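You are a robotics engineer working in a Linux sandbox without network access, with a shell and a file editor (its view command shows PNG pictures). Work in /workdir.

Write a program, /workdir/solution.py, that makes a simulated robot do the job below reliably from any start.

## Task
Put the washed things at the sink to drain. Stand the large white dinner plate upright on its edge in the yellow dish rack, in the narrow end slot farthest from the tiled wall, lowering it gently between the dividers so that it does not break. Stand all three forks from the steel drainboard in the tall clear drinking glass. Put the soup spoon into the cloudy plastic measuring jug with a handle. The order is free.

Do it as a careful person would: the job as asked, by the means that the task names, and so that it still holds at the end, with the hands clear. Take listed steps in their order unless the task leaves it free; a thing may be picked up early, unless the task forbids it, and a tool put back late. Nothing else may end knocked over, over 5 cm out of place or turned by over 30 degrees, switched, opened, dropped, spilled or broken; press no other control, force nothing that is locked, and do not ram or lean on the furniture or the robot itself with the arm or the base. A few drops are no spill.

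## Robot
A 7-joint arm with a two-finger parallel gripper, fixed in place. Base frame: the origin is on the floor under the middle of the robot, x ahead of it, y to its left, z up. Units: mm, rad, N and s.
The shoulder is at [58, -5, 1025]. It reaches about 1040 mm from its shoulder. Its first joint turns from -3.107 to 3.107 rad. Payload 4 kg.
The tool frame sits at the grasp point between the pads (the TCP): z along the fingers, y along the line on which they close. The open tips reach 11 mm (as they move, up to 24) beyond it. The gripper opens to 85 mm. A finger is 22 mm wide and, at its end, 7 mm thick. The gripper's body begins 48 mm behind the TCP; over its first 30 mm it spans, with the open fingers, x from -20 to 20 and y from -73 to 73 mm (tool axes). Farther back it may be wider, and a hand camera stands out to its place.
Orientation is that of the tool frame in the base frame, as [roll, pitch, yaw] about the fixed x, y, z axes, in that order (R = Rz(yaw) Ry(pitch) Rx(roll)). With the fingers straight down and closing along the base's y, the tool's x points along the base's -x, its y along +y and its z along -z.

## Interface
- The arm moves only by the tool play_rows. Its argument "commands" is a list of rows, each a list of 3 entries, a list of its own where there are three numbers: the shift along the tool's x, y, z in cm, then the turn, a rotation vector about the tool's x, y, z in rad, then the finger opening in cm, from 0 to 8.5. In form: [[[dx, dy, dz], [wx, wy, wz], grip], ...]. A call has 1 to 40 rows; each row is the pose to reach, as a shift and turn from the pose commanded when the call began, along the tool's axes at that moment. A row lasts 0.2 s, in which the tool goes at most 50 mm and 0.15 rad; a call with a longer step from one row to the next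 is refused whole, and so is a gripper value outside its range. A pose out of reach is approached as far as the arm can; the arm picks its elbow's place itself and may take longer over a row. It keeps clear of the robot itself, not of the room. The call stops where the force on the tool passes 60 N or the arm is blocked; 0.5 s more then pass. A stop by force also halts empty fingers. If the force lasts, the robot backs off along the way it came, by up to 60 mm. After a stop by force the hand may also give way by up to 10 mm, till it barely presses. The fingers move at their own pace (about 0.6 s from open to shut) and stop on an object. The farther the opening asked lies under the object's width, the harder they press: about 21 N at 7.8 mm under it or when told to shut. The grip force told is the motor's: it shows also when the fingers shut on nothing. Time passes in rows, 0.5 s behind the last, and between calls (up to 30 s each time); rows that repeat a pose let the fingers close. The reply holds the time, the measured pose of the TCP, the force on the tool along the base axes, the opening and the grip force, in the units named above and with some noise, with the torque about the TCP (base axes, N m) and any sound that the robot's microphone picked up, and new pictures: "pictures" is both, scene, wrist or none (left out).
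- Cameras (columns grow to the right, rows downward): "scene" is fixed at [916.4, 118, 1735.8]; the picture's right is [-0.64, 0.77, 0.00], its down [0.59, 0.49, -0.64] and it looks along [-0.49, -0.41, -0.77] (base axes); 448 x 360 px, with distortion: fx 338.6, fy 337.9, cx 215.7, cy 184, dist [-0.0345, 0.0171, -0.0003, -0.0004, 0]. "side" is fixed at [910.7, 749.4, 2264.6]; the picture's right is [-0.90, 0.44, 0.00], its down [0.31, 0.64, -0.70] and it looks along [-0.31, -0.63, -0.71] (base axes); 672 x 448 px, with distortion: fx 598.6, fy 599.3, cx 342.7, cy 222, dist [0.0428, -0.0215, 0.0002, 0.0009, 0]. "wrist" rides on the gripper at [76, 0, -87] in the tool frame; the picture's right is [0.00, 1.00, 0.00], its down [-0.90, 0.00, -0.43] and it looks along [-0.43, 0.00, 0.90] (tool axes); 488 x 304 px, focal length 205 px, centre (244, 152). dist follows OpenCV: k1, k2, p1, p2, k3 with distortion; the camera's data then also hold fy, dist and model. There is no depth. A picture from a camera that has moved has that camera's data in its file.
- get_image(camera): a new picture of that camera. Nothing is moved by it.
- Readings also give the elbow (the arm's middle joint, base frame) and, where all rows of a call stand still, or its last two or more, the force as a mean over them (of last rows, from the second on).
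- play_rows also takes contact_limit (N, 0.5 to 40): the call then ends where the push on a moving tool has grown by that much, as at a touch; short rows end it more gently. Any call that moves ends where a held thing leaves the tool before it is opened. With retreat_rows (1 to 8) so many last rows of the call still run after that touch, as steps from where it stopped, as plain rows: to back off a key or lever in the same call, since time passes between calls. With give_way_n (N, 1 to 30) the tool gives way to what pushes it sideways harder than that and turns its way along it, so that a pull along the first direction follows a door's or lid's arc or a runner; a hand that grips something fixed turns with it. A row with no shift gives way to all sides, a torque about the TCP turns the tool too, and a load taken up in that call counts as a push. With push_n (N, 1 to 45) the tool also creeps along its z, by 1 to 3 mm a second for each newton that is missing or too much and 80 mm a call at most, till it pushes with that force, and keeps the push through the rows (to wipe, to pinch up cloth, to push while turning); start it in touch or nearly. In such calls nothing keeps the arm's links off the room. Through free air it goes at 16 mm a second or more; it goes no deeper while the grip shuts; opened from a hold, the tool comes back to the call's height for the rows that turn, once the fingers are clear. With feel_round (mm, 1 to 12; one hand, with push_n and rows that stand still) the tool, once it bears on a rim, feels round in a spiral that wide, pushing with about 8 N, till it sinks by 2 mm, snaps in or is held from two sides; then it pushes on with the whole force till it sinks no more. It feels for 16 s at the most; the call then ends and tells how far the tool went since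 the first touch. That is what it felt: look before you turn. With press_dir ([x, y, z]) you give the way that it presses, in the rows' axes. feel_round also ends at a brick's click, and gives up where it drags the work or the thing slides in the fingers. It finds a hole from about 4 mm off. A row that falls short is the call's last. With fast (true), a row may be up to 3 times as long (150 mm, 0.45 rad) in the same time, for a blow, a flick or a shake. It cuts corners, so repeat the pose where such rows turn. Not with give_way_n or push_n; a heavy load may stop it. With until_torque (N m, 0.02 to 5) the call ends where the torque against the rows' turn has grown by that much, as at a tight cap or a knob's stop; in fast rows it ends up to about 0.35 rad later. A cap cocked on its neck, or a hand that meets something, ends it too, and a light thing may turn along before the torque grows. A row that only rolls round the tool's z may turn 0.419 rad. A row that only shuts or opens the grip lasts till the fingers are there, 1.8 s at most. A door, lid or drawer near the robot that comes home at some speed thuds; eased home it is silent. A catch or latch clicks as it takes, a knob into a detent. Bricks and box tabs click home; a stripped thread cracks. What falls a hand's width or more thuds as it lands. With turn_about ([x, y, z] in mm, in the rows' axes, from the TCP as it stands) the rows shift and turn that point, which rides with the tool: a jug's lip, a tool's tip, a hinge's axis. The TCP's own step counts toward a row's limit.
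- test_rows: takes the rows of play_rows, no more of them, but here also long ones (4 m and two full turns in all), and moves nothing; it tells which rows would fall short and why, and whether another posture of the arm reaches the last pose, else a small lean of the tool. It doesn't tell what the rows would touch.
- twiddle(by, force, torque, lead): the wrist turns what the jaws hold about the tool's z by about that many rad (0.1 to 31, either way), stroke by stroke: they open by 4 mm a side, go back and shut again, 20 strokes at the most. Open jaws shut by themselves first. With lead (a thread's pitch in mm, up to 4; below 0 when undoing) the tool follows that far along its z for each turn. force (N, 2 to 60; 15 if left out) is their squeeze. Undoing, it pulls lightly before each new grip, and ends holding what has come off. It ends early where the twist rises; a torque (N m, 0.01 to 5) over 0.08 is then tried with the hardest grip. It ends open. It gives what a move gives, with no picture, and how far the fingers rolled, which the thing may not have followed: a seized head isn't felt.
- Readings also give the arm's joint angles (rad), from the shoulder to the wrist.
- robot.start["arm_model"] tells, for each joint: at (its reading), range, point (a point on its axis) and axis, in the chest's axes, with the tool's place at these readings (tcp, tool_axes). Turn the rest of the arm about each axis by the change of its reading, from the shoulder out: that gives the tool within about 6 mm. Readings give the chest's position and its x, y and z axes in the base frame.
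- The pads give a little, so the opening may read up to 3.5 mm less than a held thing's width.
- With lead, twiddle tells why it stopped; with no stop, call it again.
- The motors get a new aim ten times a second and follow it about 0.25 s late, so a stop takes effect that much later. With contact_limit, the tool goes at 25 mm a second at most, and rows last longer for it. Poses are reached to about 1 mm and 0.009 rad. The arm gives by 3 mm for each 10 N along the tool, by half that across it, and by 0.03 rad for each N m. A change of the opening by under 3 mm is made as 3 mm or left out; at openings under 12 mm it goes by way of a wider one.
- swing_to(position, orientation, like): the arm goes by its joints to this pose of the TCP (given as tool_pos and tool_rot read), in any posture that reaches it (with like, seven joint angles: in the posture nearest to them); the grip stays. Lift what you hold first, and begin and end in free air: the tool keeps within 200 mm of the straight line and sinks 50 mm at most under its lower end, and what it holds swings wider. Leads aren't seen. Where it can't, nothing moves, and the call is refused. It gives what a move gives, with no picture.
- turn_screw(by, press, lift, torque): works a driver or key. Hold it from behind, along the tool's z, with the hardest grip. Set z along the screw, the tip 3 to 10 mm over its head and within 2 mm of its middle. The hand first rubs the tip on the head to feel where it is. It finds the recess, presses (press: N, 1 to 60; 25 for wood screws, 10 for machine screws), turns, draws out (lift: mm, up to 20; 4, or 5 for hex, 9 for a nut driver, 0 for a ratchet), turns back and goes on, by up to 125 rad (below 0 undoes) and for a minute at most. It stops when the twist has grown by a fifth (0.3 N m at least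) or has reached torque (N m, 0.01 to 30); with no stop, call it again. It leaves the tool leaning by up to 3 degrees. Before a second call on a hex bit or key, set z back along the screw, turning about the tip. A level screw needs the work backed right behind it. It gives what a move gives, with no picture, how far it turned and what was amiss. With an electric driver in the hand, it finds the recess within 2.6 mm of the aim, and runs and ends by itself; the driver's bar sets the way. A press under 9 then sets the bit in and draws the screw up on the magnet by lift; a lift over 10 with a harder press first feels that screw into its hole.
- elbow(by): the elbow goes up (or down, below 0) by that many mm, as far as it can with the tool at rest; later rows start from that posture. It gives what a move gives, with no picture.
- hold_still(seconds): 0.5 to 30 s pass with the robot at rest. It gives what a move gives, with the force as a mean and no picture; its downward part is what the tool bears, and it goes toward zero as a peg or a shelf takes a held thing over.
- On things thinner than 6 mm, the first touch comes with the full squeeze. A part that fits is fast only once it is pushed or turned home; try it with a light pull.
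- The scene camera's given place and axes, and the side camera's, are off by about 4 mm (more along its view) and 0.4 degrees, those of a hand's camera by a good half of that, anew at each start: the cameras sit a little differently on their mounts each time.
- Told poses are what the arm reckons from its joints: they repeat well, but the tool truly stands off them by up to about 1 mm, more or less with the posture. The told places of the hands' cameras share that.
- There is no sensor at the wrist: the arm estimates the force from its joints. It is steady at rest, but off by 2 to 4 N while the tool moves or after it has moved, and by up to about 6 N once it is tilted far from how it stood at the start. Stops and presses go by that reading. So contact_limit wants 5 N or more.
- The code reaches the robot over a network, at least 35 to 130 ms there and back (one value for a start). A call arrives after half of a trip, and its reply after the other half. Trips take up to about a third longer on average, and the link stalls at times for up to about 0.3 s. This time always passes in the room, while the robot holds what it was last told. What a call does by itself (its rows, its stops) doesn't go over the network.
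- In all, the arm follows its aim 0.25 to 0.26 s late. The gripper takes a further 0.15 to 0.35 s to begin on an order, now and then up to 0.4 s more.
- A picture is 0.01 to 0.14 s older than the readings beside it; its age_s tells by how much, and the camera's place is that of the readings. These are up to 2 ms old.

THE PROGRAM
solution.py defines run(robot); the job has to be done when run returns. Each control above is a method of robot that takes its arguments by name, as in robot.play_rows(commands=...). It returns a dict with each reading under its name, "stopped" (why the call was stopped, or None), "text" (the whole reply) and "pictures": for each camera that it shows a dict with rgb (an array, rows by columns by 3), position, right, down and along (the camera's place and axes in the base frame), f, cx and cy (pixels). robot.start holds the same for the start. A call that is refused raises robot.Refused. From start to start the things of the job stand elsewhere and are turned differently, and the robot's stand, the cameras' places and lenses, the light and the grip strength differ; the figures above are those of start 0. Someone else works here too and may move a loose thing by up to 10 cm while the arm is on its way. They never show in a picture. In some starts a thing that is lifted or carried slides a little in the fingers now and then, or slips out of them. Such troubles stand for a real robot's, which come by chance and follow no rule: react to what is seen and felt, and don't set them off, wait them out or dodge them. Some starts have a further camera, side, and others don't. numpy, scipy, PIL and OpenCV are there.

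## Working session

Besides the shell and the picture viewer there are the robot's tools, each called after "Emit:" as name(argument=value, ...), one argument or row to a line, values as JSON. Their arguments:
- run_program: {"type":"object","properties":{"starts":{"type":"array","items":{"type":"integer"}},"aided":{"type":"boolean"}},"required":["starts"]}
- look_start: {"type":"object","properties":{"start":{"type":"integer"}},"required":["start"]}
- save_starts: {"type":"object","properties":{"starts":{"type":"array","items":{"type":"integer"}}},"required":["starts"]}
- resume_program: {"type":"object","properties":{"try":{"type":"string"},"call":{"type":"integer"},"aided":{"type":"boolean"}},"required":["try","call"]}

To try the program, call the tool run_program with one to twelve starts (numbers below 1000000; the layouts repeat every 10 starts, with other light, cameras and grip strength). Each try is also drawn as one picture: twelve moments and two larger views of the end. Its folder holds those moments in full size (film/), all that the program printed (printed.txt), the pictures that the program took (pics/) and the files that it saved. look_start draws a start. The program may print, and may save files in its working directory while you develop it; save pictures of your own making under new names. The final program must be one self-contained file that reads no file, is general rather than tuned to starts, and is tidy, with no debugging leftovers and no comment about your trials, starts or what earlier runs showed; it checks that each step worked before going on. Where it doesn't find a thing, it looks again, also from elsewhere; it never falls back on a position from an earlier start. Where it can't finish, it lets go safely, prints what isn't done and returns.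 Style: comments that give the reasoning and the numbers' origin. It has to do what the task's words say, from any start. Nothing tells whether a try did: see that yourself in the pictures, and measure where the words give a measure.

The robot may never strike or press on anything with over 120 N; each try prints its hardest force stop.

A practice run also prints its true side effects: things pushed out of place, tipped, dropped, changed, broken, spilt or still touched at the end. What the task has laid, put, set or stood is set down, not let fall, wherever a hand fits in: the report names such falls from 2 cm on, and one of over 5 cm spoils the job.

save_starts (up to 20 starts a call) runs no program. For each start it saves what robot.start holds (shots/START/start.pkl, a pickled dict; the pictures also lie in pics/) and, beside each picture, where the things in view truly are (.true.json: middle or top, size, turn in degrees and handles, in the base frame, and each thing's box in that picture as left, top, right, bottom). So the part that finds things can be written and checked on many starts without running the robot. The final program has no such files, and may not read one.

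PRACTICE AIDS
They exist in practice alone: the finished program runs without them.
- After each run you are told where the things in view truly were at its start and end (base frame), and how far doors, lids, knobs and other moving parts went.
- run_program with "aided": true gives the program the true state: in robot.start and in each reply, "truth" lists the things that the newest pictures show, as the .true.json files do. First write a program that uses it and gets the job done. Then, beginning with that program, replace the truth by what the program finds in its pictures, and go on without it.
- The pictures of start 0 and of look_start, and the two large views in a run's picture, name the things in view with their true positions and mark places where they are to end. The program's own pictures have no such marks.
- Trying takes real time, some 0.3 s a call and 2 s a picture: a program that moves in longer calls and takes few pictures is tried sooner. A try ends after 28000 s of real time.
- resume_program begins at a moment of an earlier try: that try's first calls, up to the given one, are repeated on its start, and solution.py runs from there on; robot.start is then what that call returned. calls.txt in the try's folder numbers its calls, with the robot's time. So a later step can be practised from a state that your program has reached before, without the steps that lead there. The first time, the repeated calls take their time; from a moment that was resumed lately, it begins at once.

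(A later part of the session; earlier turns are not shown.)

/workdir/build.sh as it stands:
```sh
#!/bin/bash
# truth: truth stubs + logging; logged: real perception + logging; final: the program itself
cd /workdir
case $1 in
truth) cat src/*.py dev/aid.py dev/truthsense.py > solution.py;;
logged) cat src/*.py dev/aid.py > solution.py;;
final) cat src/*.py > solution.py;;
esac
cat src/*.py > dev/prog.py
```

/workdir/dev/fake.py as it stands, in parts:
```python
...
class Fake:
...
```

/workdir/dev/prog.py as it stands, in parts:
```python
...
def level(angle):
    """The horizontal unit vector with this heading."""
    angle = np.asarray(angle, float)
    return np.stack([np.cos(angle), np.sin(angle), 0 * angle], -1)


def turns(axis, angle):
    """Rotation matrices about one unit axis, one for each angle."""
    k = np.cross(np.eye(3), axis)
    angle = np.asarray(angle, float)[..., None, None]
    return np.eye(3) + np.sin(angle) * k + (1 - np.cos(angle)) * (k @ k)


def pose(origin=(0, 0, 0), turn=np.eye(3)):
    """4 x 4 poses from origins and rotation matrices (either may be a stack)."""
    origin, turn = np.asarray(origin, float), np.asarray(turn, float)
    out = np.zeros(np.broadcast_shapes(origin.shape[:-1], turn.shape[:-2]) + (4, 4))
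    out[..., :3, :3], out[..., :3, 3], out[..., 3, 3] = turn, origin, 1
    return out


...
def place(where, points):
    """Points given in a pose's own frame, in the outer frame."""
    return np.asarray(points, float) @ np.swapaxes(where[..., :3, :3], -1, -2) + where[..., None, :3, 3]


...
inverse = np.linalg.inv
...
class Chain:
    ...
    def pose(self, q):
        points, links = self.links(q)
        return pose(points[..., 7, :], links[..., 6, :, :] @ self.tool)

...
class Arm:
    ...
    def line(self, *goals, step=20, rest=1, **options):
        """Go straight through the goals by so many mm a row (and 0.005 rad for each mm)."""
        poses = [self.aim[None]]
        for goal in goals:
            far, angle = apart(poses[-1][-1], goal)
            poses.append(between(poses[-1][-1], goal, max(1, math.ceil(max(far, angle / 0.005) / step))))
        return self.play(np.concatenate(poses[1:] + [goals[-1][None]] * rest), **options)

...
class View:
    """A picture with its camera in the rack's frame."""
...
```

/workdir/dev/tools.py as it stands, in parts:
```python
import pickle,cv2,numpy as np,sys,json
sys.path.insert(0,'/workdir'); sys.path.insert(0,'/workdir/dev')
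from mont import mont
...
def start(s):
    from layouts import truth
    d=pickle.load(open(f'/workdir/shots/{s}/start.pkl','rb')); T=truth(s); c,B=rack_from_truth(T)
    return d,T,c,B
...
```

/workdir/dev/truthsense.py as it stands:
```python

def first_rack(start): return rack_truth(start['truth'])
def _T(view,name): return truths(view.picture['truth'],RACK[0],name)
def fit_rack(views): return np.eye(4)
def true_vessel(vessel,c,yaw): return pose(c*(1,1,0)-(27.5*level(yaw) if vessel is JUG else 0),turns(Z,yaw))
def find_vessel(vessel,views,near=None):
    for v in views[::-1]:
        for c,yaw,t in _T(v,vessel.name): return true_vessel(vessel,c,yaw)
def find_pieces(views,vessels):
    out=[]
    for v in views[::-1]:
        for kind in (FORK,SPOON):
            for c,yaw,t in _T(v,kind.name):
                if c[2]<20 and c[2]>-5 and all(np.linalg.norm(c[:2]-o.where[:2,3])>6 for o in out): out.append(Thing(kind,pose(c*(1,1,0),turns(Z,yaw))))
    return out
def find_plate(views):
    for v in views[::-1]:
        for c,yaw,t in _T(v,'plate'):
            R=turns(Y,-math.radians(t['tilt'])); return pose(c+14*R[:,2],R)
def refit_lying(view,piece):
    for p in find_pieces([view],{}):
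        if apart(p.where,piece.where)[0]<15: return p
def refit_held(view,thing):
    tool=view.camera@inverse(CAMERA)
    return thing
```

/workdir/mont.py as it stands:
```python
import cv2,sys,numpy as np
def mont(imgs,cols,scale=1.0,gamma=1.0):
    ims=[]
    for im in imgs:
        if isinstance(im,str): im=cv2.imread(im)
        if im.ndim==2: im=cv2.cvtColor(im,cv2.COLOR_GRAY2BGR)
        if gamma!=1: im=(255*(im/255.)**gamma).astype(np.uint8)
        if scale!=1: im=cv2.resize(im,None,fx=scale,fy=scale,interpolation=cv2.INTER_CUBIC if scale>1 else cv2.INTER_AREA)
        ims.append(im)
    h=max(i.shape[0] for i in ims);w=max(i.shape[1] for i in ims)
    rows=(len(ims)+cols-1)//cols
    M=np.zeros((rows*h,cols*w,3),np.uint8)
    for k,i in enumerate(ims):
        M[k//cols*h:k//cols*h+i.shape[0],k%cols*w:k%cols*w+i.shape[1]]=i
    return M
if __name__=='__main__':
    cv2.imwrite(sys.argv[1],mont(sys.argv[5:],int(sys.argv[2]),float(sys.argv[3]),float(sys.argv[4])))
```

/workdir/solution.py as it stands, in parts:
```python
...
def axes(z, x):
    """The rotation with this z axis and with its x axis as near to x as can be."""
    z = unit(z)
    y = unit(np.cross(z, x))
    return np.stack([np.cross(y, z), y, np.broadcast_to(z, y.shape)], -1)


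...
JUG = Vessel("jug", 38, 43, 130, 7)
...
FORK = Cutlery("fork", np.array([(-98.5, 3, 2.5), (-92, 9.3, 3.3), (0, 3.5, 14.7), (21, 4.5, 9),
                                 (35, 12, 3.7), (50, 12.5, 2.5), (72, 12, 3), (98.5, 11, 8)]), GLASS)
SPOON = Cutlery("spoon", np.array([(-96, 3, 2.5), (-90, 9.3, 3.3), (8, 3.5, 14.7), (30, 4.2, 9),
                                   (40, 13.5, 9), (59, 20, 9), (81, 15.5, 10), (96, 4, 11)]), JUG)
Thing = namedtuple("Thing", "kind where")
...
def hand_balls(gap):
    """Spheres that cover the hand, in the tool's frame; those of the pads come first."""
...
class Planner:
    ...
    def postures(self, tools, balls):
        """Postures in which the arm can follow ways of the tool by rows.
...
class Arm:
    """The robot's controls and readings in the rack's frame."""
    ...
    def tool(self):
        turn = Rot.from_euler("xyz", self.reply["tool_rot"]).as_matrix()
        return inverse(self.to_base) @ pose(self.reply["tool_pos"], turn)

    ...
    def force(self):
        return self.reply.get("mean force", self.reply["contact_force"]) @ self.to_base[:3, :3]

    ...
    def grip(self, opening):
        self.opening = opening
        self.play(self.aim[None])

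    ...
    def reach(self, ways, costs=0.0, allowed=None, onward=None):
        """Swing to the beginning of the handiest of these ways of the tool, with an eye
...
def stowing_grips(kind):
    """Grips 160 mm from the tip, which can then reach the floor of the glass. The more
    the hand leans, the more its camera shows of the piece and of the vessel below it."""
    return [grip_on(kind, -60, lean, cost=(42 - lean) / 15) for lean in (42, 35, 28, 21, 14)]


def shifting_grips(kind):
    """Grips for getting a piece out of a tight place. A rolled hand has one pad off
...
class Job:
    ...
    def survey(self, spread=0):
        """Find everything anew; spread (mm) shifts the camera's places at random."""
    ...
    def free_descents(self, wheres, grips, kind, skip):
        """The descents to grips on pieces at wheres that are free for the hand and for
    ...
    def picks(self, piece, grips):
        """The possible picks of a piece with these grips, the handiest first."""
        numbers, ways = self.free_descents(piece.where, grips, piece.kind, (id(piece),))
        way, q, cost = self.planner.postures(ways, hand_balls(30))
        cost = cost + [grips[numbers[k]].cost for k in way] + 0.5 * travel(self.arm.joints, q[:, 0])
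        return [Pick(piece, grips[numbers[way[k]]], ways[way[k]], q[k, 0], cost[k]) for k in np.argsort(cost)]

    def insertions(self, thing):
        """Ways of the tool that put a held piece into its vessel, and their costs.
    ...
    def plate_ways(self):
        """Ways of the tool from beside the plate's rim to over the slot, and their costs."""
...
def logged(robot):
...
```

View /workdir/runs/008_start24/film.png

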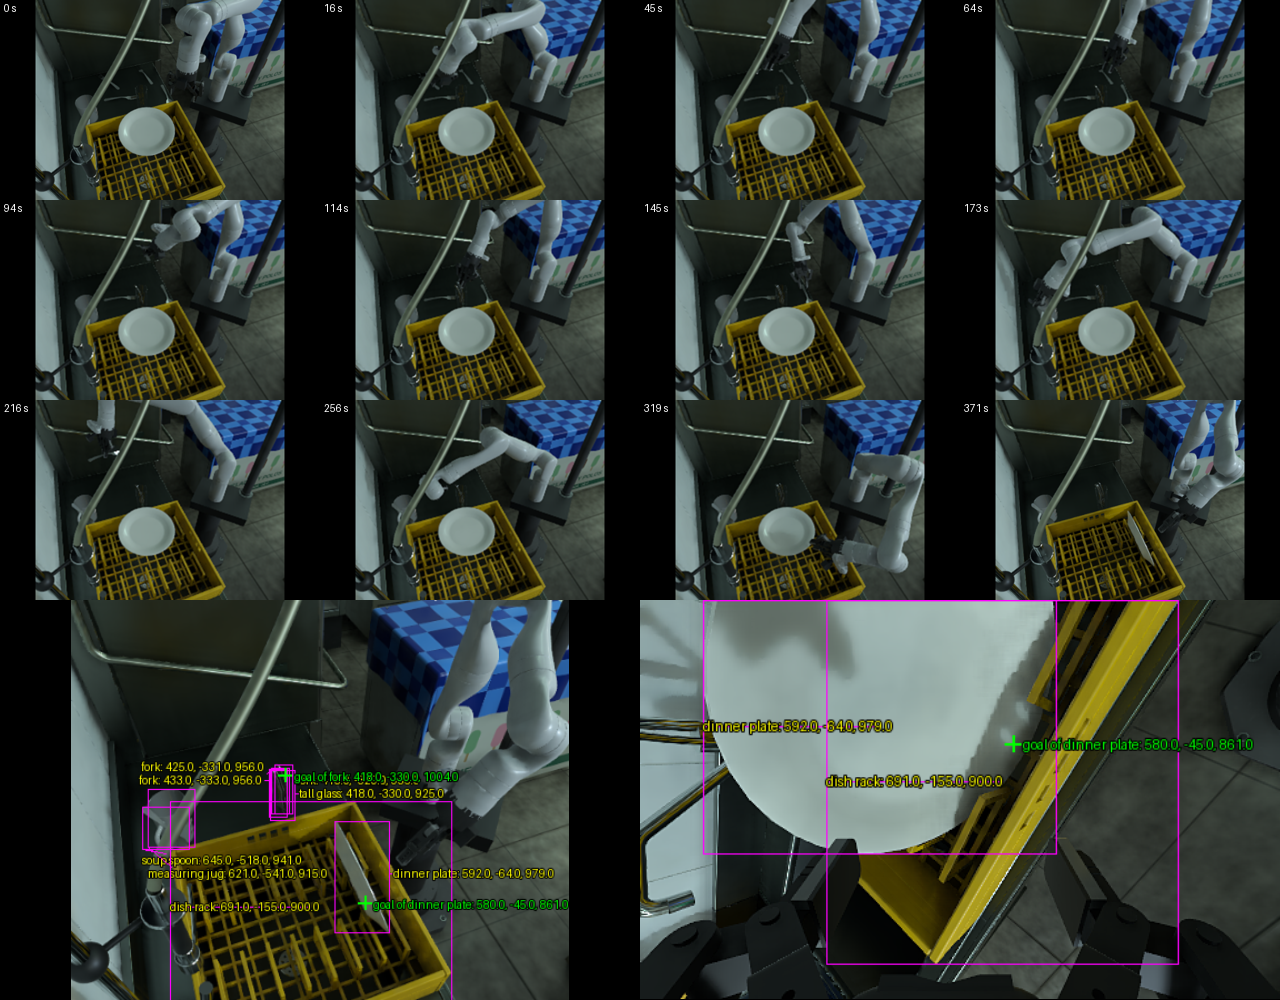

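```bash
cd /workdir; cat > dev/data.py <<'E'
import pickle,sys,glob,math,cv2,numpy as np
sys.path.insert(0,'/workdir'); sys.path.insert(0,'/workdir/dev')
from mont import mont
import importlib,prog as S
from prog import *
np.set_printoptions(suppress=True,linewidth=200)
def rack_truth(T):
    slot=[t for t in T if 'slot' in t['name']][0]
    R=turns(Z,math.radians(slot['yaw'])); c=np.array(slot['top'],float)+155.6*R[:,1]; c[2]=850
    return pose(c,R)
def truths(T,rack,name):
    out=[]
    for t in T or ():
        if name in t['name'] and 'centre' in t:
            c=place(inverse(rack),[t['centre']])[0]; yaw=math.radians(t.get('yaw',0))-math.atan2(rack[1,0],rack[0,0])
            out.append((c,yaw,t))
    return out
def shots(run):
    d=glob.glob(f'/workdir/runs/{run}*')[0]; L=pickle.load(open(d+'/shots.pkl','rb'))
    for p in L: p['run']=d.split('/')[-1]
    return L
def view(p): return View(p,p['to_base'],p['gap'] if p['cam']=='wrist' else None)
def pix(v,P):
    own=(np.asarray(P,float)-v.eye)@v.camera[:3,:3]
    return own[...,:2]/own[...,2:]*v.focal+v.centre,own[...,2]
def show(v,s=1,g=0.7):
    im=(255*(np.clip(v.rgb[...,::-1],0,255)/255.)**g).astype('u1')
    return cv2.resize(im,None,fx=s,fy=s,interpolation=cv2.INTER_CUBIC) if s!=1 else im.copy()
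def draw(im,v,P,s,col=(0,0,255),dots=False):
    uv,z=pix(v,P); uv=(uv+.5)*s-.5
    for k in range(len(P)-(not dots)):
        if dots:
            if z[k]>10 and abs(uv[k]).max()<5000: cv2.circle(im,tuple((uv[k]*16).astype(int).tolist()),16,col,-1,cv2.LINE_AA,4)
        elif z[k]>10 and z[k+1]>10 and abs(uv[k:k+2]).max()<5000: cv2.line(im,tuple((uv[k]*16).astype(int).tolist()),tuple((uv[k+1]*16).astype(int).tolist()),col,1,cv2.LINE_AA,4)
    return im
def ring(c,r,z,n=48): return np.asarray(c)*(1,1,0)+r*level(np.linspace(0,2*math.pi,n+1))+z*Z
def label(im,t): cv2.putText(im,str(t),(3,14),0,.5,(0,255,255)); return im
def crop(im,v,c,s,half):
    uv=(pix(v,c)[0]*s).astype(int); h=int(half*s); pad=cv2.copyMakeBorder(im,2000,2000,2000,2000,0)
    uv=np.clip(uv,-1200,im.shape[1]+600)
    return pad[2000+uv[1]-h:2000+uv[1]+h,2000+uv[0]-h:2000+uv[0]+h].copy()
def sheet(ims,cols,name='a'):
    h=max(i.shape[0] for i in ims); w=max(i.shape[1] for i in ims); rows=-(-len(ims)//cols)
    out=np.zeros((rows*h,cols*w,3),'u1')
    for k,i in enumerate(ims): out[k//cols*h:k//cols*h+i.shape[0],k%cols*w:k%cols*w+i.shape[1]]=i
    cv2.imwrite(f'/workdir/viz/{name}.png',out)
E
cat > t.py <<'E'
from dev.data import *
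ims=[]
for run,calls in (('008_start20',(9,11,26,31)),('008_start21',(9,11,96,103)),('008_start23',(9,11,7,5))):
    L=shots(run)
    for c in calls:
        p=min(L,key=lambda p:abs(p['call']-c)); v=view(p); im=show(v,2)
        c0,yaw,t=truths(p['truth'],p['to_base'],'jug')[0]; j=c0-27.5*level(yaw)
        draw(im,v,ring(j,43,130),2,dots=True); draw(im,v,ring(j,38,0),2,(0,255,0),dots=True); draw(im,v,[j*(1,1,0)+130*Z,j*(1,1,0)+130*Z+98*level(yaw)],2,(255,0,0))
        ims.append(label(crop(im,v,c0,2,85),p['call']))
sheet(ims,4)
E
python3 t.py
```

```text
(no output)
```

View /workdir/viz/a.png

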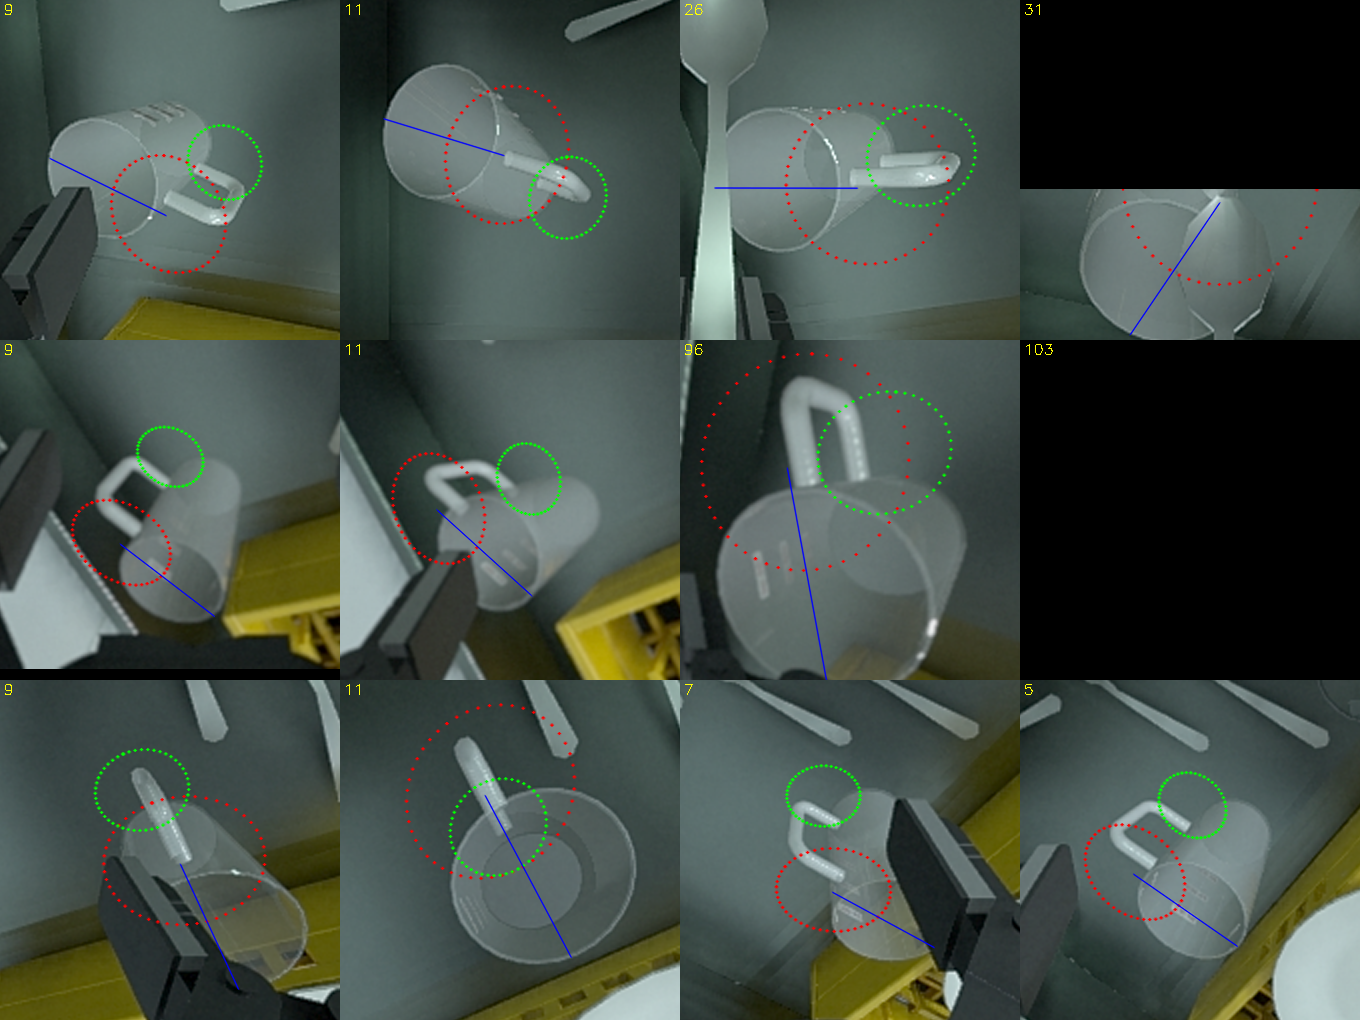

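```bash
cd /workdir
sed -i 's/return pose(c\*(1,1,0)-(27.5\*level(yaw) if vessel is JUG else 0),turns(Z,yaw))/return pose(c*(1,1,0)+(27.5*level(yaw) if vessel is JUG else 0),turns(Z,yaw+math.pi))/' dev/truthsense.py; ./build.sh truth
cat > t.py <<'E'
import sys; sys.path.insert(0,'dev')
from fake import *
from solution import *
np.set_printoptions(suppress=True,linewidth=200,precision=2)
import io,contextlib
def job(n):
    f=Fake(n); S.RACK[0]=rack_truth(f.T)
    with contextlib.redirect_stdout(io.StringIO()):
        j=Job(logged(f)); j.survey()
    return j
for n in range(10):
    j=job(n); P=j.planner
    print('== layout',n,'jug',j.vessels[JUG][:2,3])
    for kind in (FORK,SPOON):
        out=[]
        for g in stowing_grips(kind):
            ways,c=j.insertions(Thing(kind,inverse(g.tool))); w,q,cost=P.postures(ways,hand_balls(30)); out.append((len(ways),len(set(w))))
        print('  insertions',kind.name,out)
    for p in j.pieces:
        print('  ',p.kind.name,p.where[:2,3],'direct',[ (len(j.free_descents(p.where,[g],p.kind,(id(p),))[0]),len(j.picks(p,[g]))) for g in stowing_grips(p.kind)],end=' ')
        k=j.picks(p,shifting_grips(p.kind))
        if k: z=k[0].grip.tool[:3,2]; print('shift x',round(k[0].grip.tool[0,3]+24*z[0]),'lean',round(math.degrees(math.asin(z[0]))),'roll',round(math.degrees(math.atan2(z[1],-z[2]))))
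        else: print('NONE')
    ways,c=j.plate_ways(); w,q,cost=P.postures(ways,hand_balls(26)); print('   plate',c,sorted(set(w.tolist())))
E
python3 t.py
```

```text
== layout 0 jug [411.75 180.66]
  insertions fork [(24, 10), (24, 10), (24, 10), (18, 9), (14, 8)]
  insertions spoon [(15, 0), (15, 4), (12, 6), (12, 6), (11, 7)]
   fork [552.25  31.78] direct [(0, 0), (1, 0), (1, 0), (2, 0), (2, 0)] shift x -10 lean -18 roll 0
   fork [608.11 -65.09] direct [(0, 0), (0, 0), (0, 0), (0, 0), (0, 0)] shift x -8 lean 0 roll 14
   fork [ 469.52 -130.14] direct [(0, 0), (0, 0), (0, 0), (0, 0), (1, 11)] shift x -8 lean 0 roll 0
   spoon [ 473.76 -192.37] direct [(2, 28), (2, 30), (2, 30), (2, 32), (2, 32)] shift x -8 lean 0 roll 0
   plate [0 0 0 3 3 3] [3, 4]
== layout 1 jug [303.68 225.66]
  insertions fork [(24, 13), (24, 14), (24, 12), (24, 11), (19, 6)]
  insertions spoon [(13, 2), (13, 4), (13, 6), (13, 6), (13, 7)]
   fork [511.24 116.64] direct [(0, 0), (0, 0), (0, 0), (0, 0), (1, 0)] shift x -10 lean -18 roll 0
   fork [370.52  18.35] direct [(0, 0), (0, 0), (0, 0), (2, 0), (2, 0)] shift x -8 lean 0 roll 0
   fork [608.82 -54.48] direct [(0, 0), (0, 0), (0, 0), (0, 0), (0, 0)] shift x -8 lean 0 roll -14
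   spoon [ 430.63 -157.72] direct [(0, 0), (0, 0), (0, 0), (0, 0), (0, 0)] shift x -8 lean 0 roll 0
   plate [0 0 3 3] [0, 1, 2, 3]
== layout 2 jug [283.78 232.68]
  insertions fork [(24, 12), (24, 13), (24, 11), (24, 10), (20, 6)]
  insertions spoon [(11, 1), (11, 5), (11, 5), (11, 7), (11, 7)]
   fork [420.02 161.18] direct [(2, 25), (2, 30), (2, 28), (2, 28), (2, 28)] shift x -6 lean 18 roll 0
   fork [467.4  -99.74] direct [(0, 0), (0, 0), (0, 0), (0, 0), (2, 11)] shift x -8 lean 0 roll 0
   fork [612.35 -96.2 ] direct [(0, 0), (0, 0), (0, 0), (0, 0), (0, 0)] shift x -8 lean 0 roll -14
   spoon [ 475.18 -192.37] direct [(0, 0), (0, 0), (0, 0), (0, 0), (0, 0)] shift x -8 lean 0 roll 0
   plate [0 0 0 3 3 3] [3, 4, 5]
== layout 3 jug [306.25   2.79]
  insertions fork [(24, 12), (24, 11), (24, 10), (24, 8), (24, 7)]
  insertions spoon [(24, 12), (24, 12), (24, 10), (24, 11), (23, 12)]
   fork [592.56  70.67] direct [(2, 12), (2, 20), (2, 29), (2, 30), (2, 30)] shift x -6 lean 18 roll 0
   fork [476.59 -62.26] direct [(0, 0), (0, 0), (0, 0), (0, 0), (0, 0)] shift x -8 lean 0 roll 0
   fork [ 386.08 -128.73] direct [(0, 0), (0, 0), (0, 0), (0, 0), (0, 0)] shift x -8 lean 0 roll 0
   spoon [ 480.13 -215.7 ] direct [(0, 0), (0, 0), (0, 0), (0, 0), (0, 0)] shift x -8 lean 0 roll 0
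   plate [0 0 0 3 3 3] [0, 1, 2, 3, 4, 5]
== layout 4 jug [343.87 207.32]
  insertions fork [(24, 11), (24, 12), (24, 10), (24, 10), (19, 6)]
  insertions spoon [(15, 3), (13, 5), (13, 7), (13, 7), (13, 7)]
   fork [584.07  67.85] direct [(2, 29), (2, 27), (2, 28), (2, 28), (2, 28)] shift x -6 lean 18 roll 0
   fork [420.73  23.3 ] direct [(1, 0), (1, 0), (1, 0), (2, 0), (2, 0)] shift x -8 lean 0 roll 0
   fork [ 569.22 -157.72] direct [(1, 14), (1, 14), (1, 14), (1, 13), (1, 12)] shift x -6 lean 18 roll 0
   spoon [ 352.85 -222.78] direct [(1, 0), (1, 10), (2, 12), (2, 30), (2, 28)] shift x -8 lean 0 roll 0
   plate [0 0 0 3 3 3] [3, 4]
== layout 5 jug [532.7  99.2]
  insertions fork [(24, 12), (24, 12), (24, 10), (24, 10), (19, 5)]
  insertions spoon [(12, 6), (11, 7), (10, 7), (10, 7), (10, 8)]
   fork [477.3    2.08] direct [(0, 0), (0, 0), (1, 15), (2, 28), (2, 30)] shift x -8 lean 0 roll 0
   fork [477.3  -62.97] direct [(0, 0), (0, 0), (0, 0), (0, 0), (0, 0)] shift x -8 lean 0 roll 0
   fork [ 634.27 -139.34] direct [(0, 0), (1, 0), (0, 0), (0, 0), (0, 0)] shift x -32 lean 18 roll 12
   spoon [ 474.47 -193.08] direct [(1, 14), (1, 14), (2, 32), (2, 32), (2, 30)] shift x -8 lean 0 roll 0
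   plate [0 0 0 3 3 3] [0, 1, 2, 3, 4, 5]
== layout 6 jug [388.88 127.18]
  insertions fork [(24, 12), (24, 12), (24, 10), (24, 7), (22, 7)]
  insertions spoon [(19, 7), (17, 8), (17, 8), (15, 8), (13, 9)]
   fork [553.66  11.98] direct [(1, 12), (1, 15), (2, 30), (2, 29), (2, 30)] shift x -6 lean 18 roll 0
   fork [476.59 -62.26] direct [(2, 26), (2, 26), (2, 30), (2, 30), (2, 28)] shift x -8 lean 0 roll 0
   fork [ 476.59 -127.32] direct [(0, 0), (0, 0), (1, 14), (2, 32), (2, 28)] shift x -8 lean 0 roll 0
   spoon [ 474.47 -193.08] direct [(0, 0), (0, 0), (0, 0), (0, 0), (0, 0)] shift x -8 lean 0 roll 0
   plate [0 0 0 3 3 3] [3, 4]
== layout 7 jug [371.22 165.41]
  insertions fork [(24, 13), (24, 12), (24, 10), (24, 10), (20, 5)]
  insertions spoon [(17, 6), (15, 6), (15, 8), (15, 8), (13, 8)]
   fork [535.99  83.4 ] direct [(2, 12), (2, 20), (2, 29), (2, 30), (2, 30)] shift x -6 lean 18 roll 0
   fork [338.    15.52] direct [(0, 0), (0, 0), (0, 0), (0, 0), (0, 0)] shift x -8 lean 0 roll 0
   fork [ 476.59 -128.73] direct [(0, 0), (0, 0), (0, 0), (0, 0), (0, 0)] shift x -8 lean 0 roll 0
   spoon [ 474.47 -193.08] direct [(0, 0), (0, 0), (1, 16), (2, 32), (2, 26)] shift x -8 lean 0 roll 0
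   plate [0 0 0 3 3 3] [3, 4, 5]
== layout 8 jug [393.81 167.33]
  insertions fork [(24, 12), (24, 12), (24, 9), (24, 7), (24, 8)]
  insertions spoon [(17, 5), (15, 6), (15, 8), (12, 8), (12, 8)]
   fork [584.07 145.63] direct [(0, 0), (0, 0), (0, 0), (0, 0), (0, 0)] shift x -10 lean -18 roll 0
   fork [341.53 -21.96] direct [(0, 0), (0, 0), (1, 0), (1, 11), (1, 13)] shift x -6 lean 18 roll 0
   fork [431.34 -80.65] direct [(0, 0), (0, 0), (0, 0), (1, 9), (2, 20)] shift x -8 lean 0 roll 0
   spoon [ 474.47 -193.08] direct [(0, 0), (0, 0), (0, 0), (0, 0), (0, 0)] shift x -8 lean 0 roll 0
   plate [0 0 0 3 3 3] [3, 4, 5]
== layout 9 jug [456.17 -13.7 ]
  insertions fork [(24, 13), (24, 12), (24, 12), (21, 10), (16, 6)]
  insertions spoon [(21, 10), (19, 9), (19, 8), (14, 6), (14, 6)]
   fork [618.01 182.4 ] direct [(0, 0), (0, 0), (0, 0), (0, 0), (0, 0)] shift x -6 lean 18 roll -27
   fork [375.47 130.78] direct [(0, 0), (0, 0), (0, 0), (0, 0), (0, 0)] shift x -6 lean 18 roll 0
   fork [ 511.24 -129.44] direct [(0, 0), (0, 0), (2, 32), (2, 28), (2, 28)] shift x -8 lean 0 roll 0
   spoon [ 474.47 -193.08] direct [(1, 14), (1, 14), (2, 32), (2, 32), (2, 26)] shift x -8 lean 0 roll 0
   plate [0 0 0 3 3 3] [3, 4, 5]
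```

```bash
cd /workdir; cat > t.py <<'E'
from dev.data import *
ims=[]
for run,calls in (('008_start21',(225,227)),('008_start24',(174,176,180,183,185,194,199))):
    L=shots(run)
    for c in calls:
        p=min(L,key=lambda p:abs(p['call']-c)); v=view(p); im=show(v,1)
        ims.append(label(im,p['call']))
sheet(ims,3)
E
python3 t.py
```

```text
(no output)
```

View /workdir/viz/a.png

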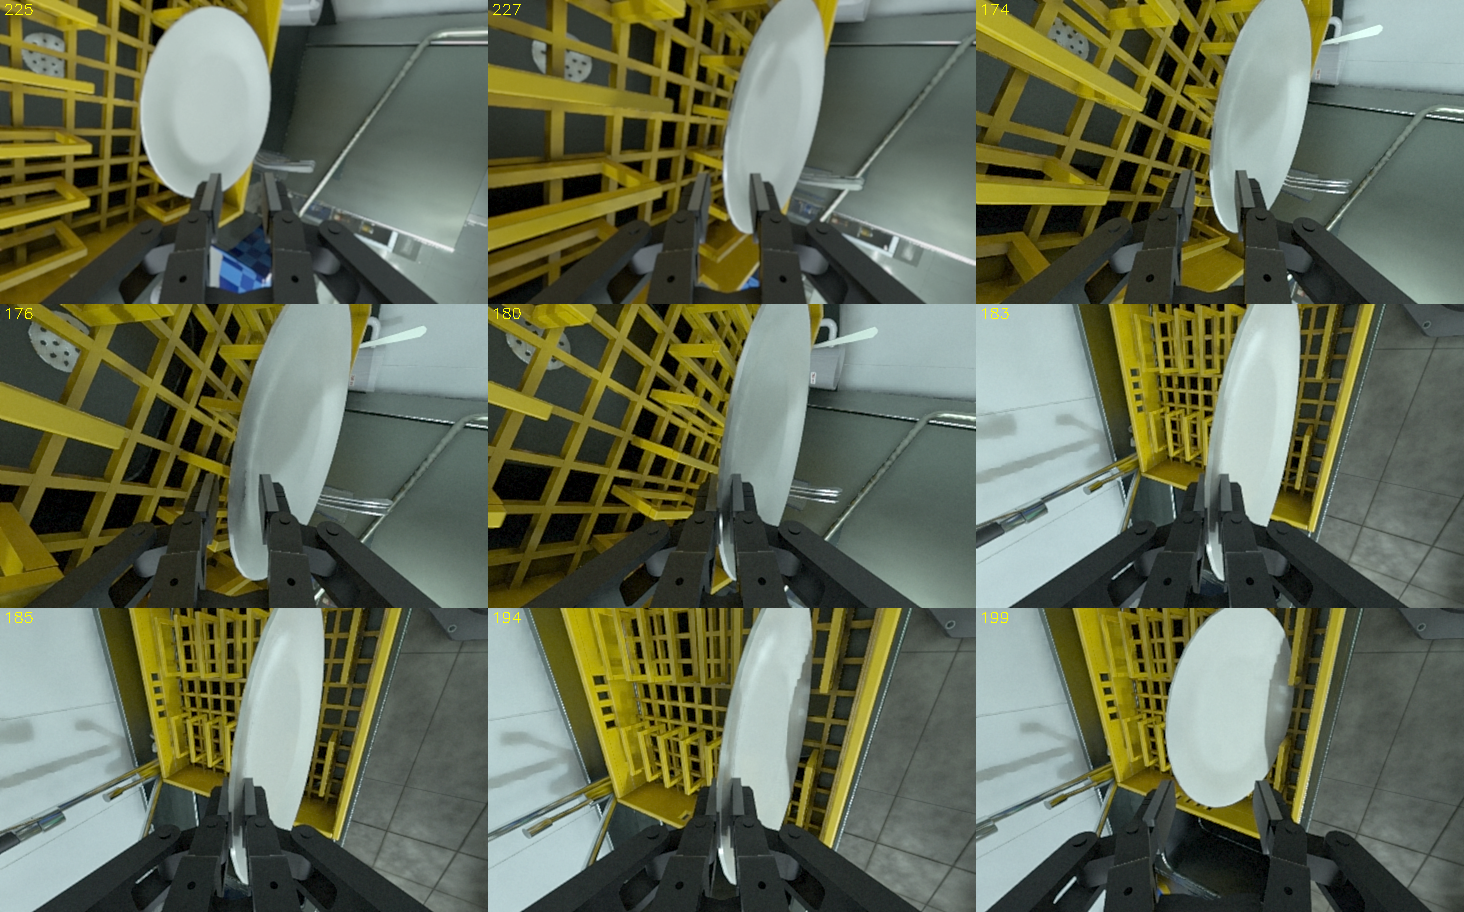

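```bash
cd /workdir; cat > dev/e6.py <<'E'

def run(robot):
    np.set_printoptions(suppress=True,linewidth=200)
    T=robot.start['truth']; arm=Arm(robot,rack_truth(T))
    arm.grip(0)
    down=axes(-Z,-X)
    arm.reach(pose((-20,-100,200),down)[None,None])
    for x,y in ((-30,-78),(-30,-104),(-30,-130),(0,-130),(0,-156),(0,-182),(-100,-130)):
        arm.line(pose((x,y,125),down))
        ok=arm.line(pose((x,y,112),down),pose((x,y,85),down),step=1.5,contact_limit=5)
        print(x,y,'free' if ok else 'touch',(arm.tool[:3,3]-24*Z).round(1),arm.force.round(1))
        arm.line(pose((x,y,125),down))
E
cat src/*.py dev/aid.py dev/e6.py > solution.py
```

```text
(no output)
```

Emit:
run_program(
  starts=[23],
  aided=true,
)

```text
start 23: the program ran to its end; ended at 74 s after 26 calls; force stops 0; side effects: none; picture: runs/009_start23/film.png
truly, at the start (base frame, mm): dinner plate middle [487.0, -248.0, 945.0], turned -135.0 degrees; dish rack's front slot top [474.0, -81.0, 861.0], turned -135.0 degrees; fork middle [215.0, -659.0, 857.0], turned -77.0 degrees; tall glass middle [212.0, -254.0, 925.0], turned -37.0 degrees; fork middle [203.0, -483.0, 857.0], turned -135.0 degrees; fork middle [220.0, -372.0, 857.0], turned -134.0 degrees; soup spoon middle [92.0, -377.0, 857.0], turned -127.0 degrees; measuring jug middle [350.0, -428.0, 915.0], turned 45.0 degrees; dish rack middle [585.0, -191.0, 900.0], turned -135.0 degrees
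truly, at the end (base frame, mm): dinner plate middle [487.0, -248.0, 945.0], turned -135.0 degrees; dish rack's front slot top [474.0, -81.0, 861.0], turned -135.0 degrees; fork middle [215.0, -659.0, 857.0], turned -77.0 degrees; tall glass middle [212.0, -254.0, 925.0], turned -37.0 degrees; fork middle [203.0, -483.0, 857.0], turned -135.0 degrees; fork middle [220.0, -372.0, 857.0], turned -134.0 degrees; soup spoon middle [92.0, -377.0, 857.0], turned -127.0 degrees; measuring jug middle [350.0, -428.0, 915.0], turned 45.0 degrees; dish rack middle [585.0, -191.0, 900.0], turned -135.0 degrees; mixer tap lever middle [850.0, -210.0, 1072.0], turned to 0.0 degrees (shut 0.0, open 48.0); spray gun lever middle [792.0, -222.0, 1258.0], turned to -0.0 degrees (shut 0.0, open 11.0); spray gun middle [826.0, -216.0, 1282.0], turned -135.0 degrees
truly, parts that move: spray gun lever turns from 0 (shut) to 11 (open) degrees: -0 at the start, -0 to -0 on the way, -0 at the end; mixer tap lever turns from 0 (shut) to 48 (open) degrees: 0 at the start, 0 to 0 on the way, 0 at the end
-30 -78 free [-30.  -78.   60.5] [0.1 0.1 0.8]
-30 -104 free [ -30.1 -103.8   61.4] [ 0.4 -0.   0.6]
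-30 -130 free [ -29.8 -129.6   60.4] [ 0.4 -0.3  0.7]
0 -130 free [  -0.1 -129.6   61. ] [0.7 0.6 0.5]
0 -156 free [  -0.2 -155.5   61.1] [-0.2  0.4  0.4]
0 -182 free [   0.  -181.6   61. ] [-0.4  0.4  0.9]
-100 -130 touch [-100.1 -129.8   77.9] [0.5 0.2 1.4]
```

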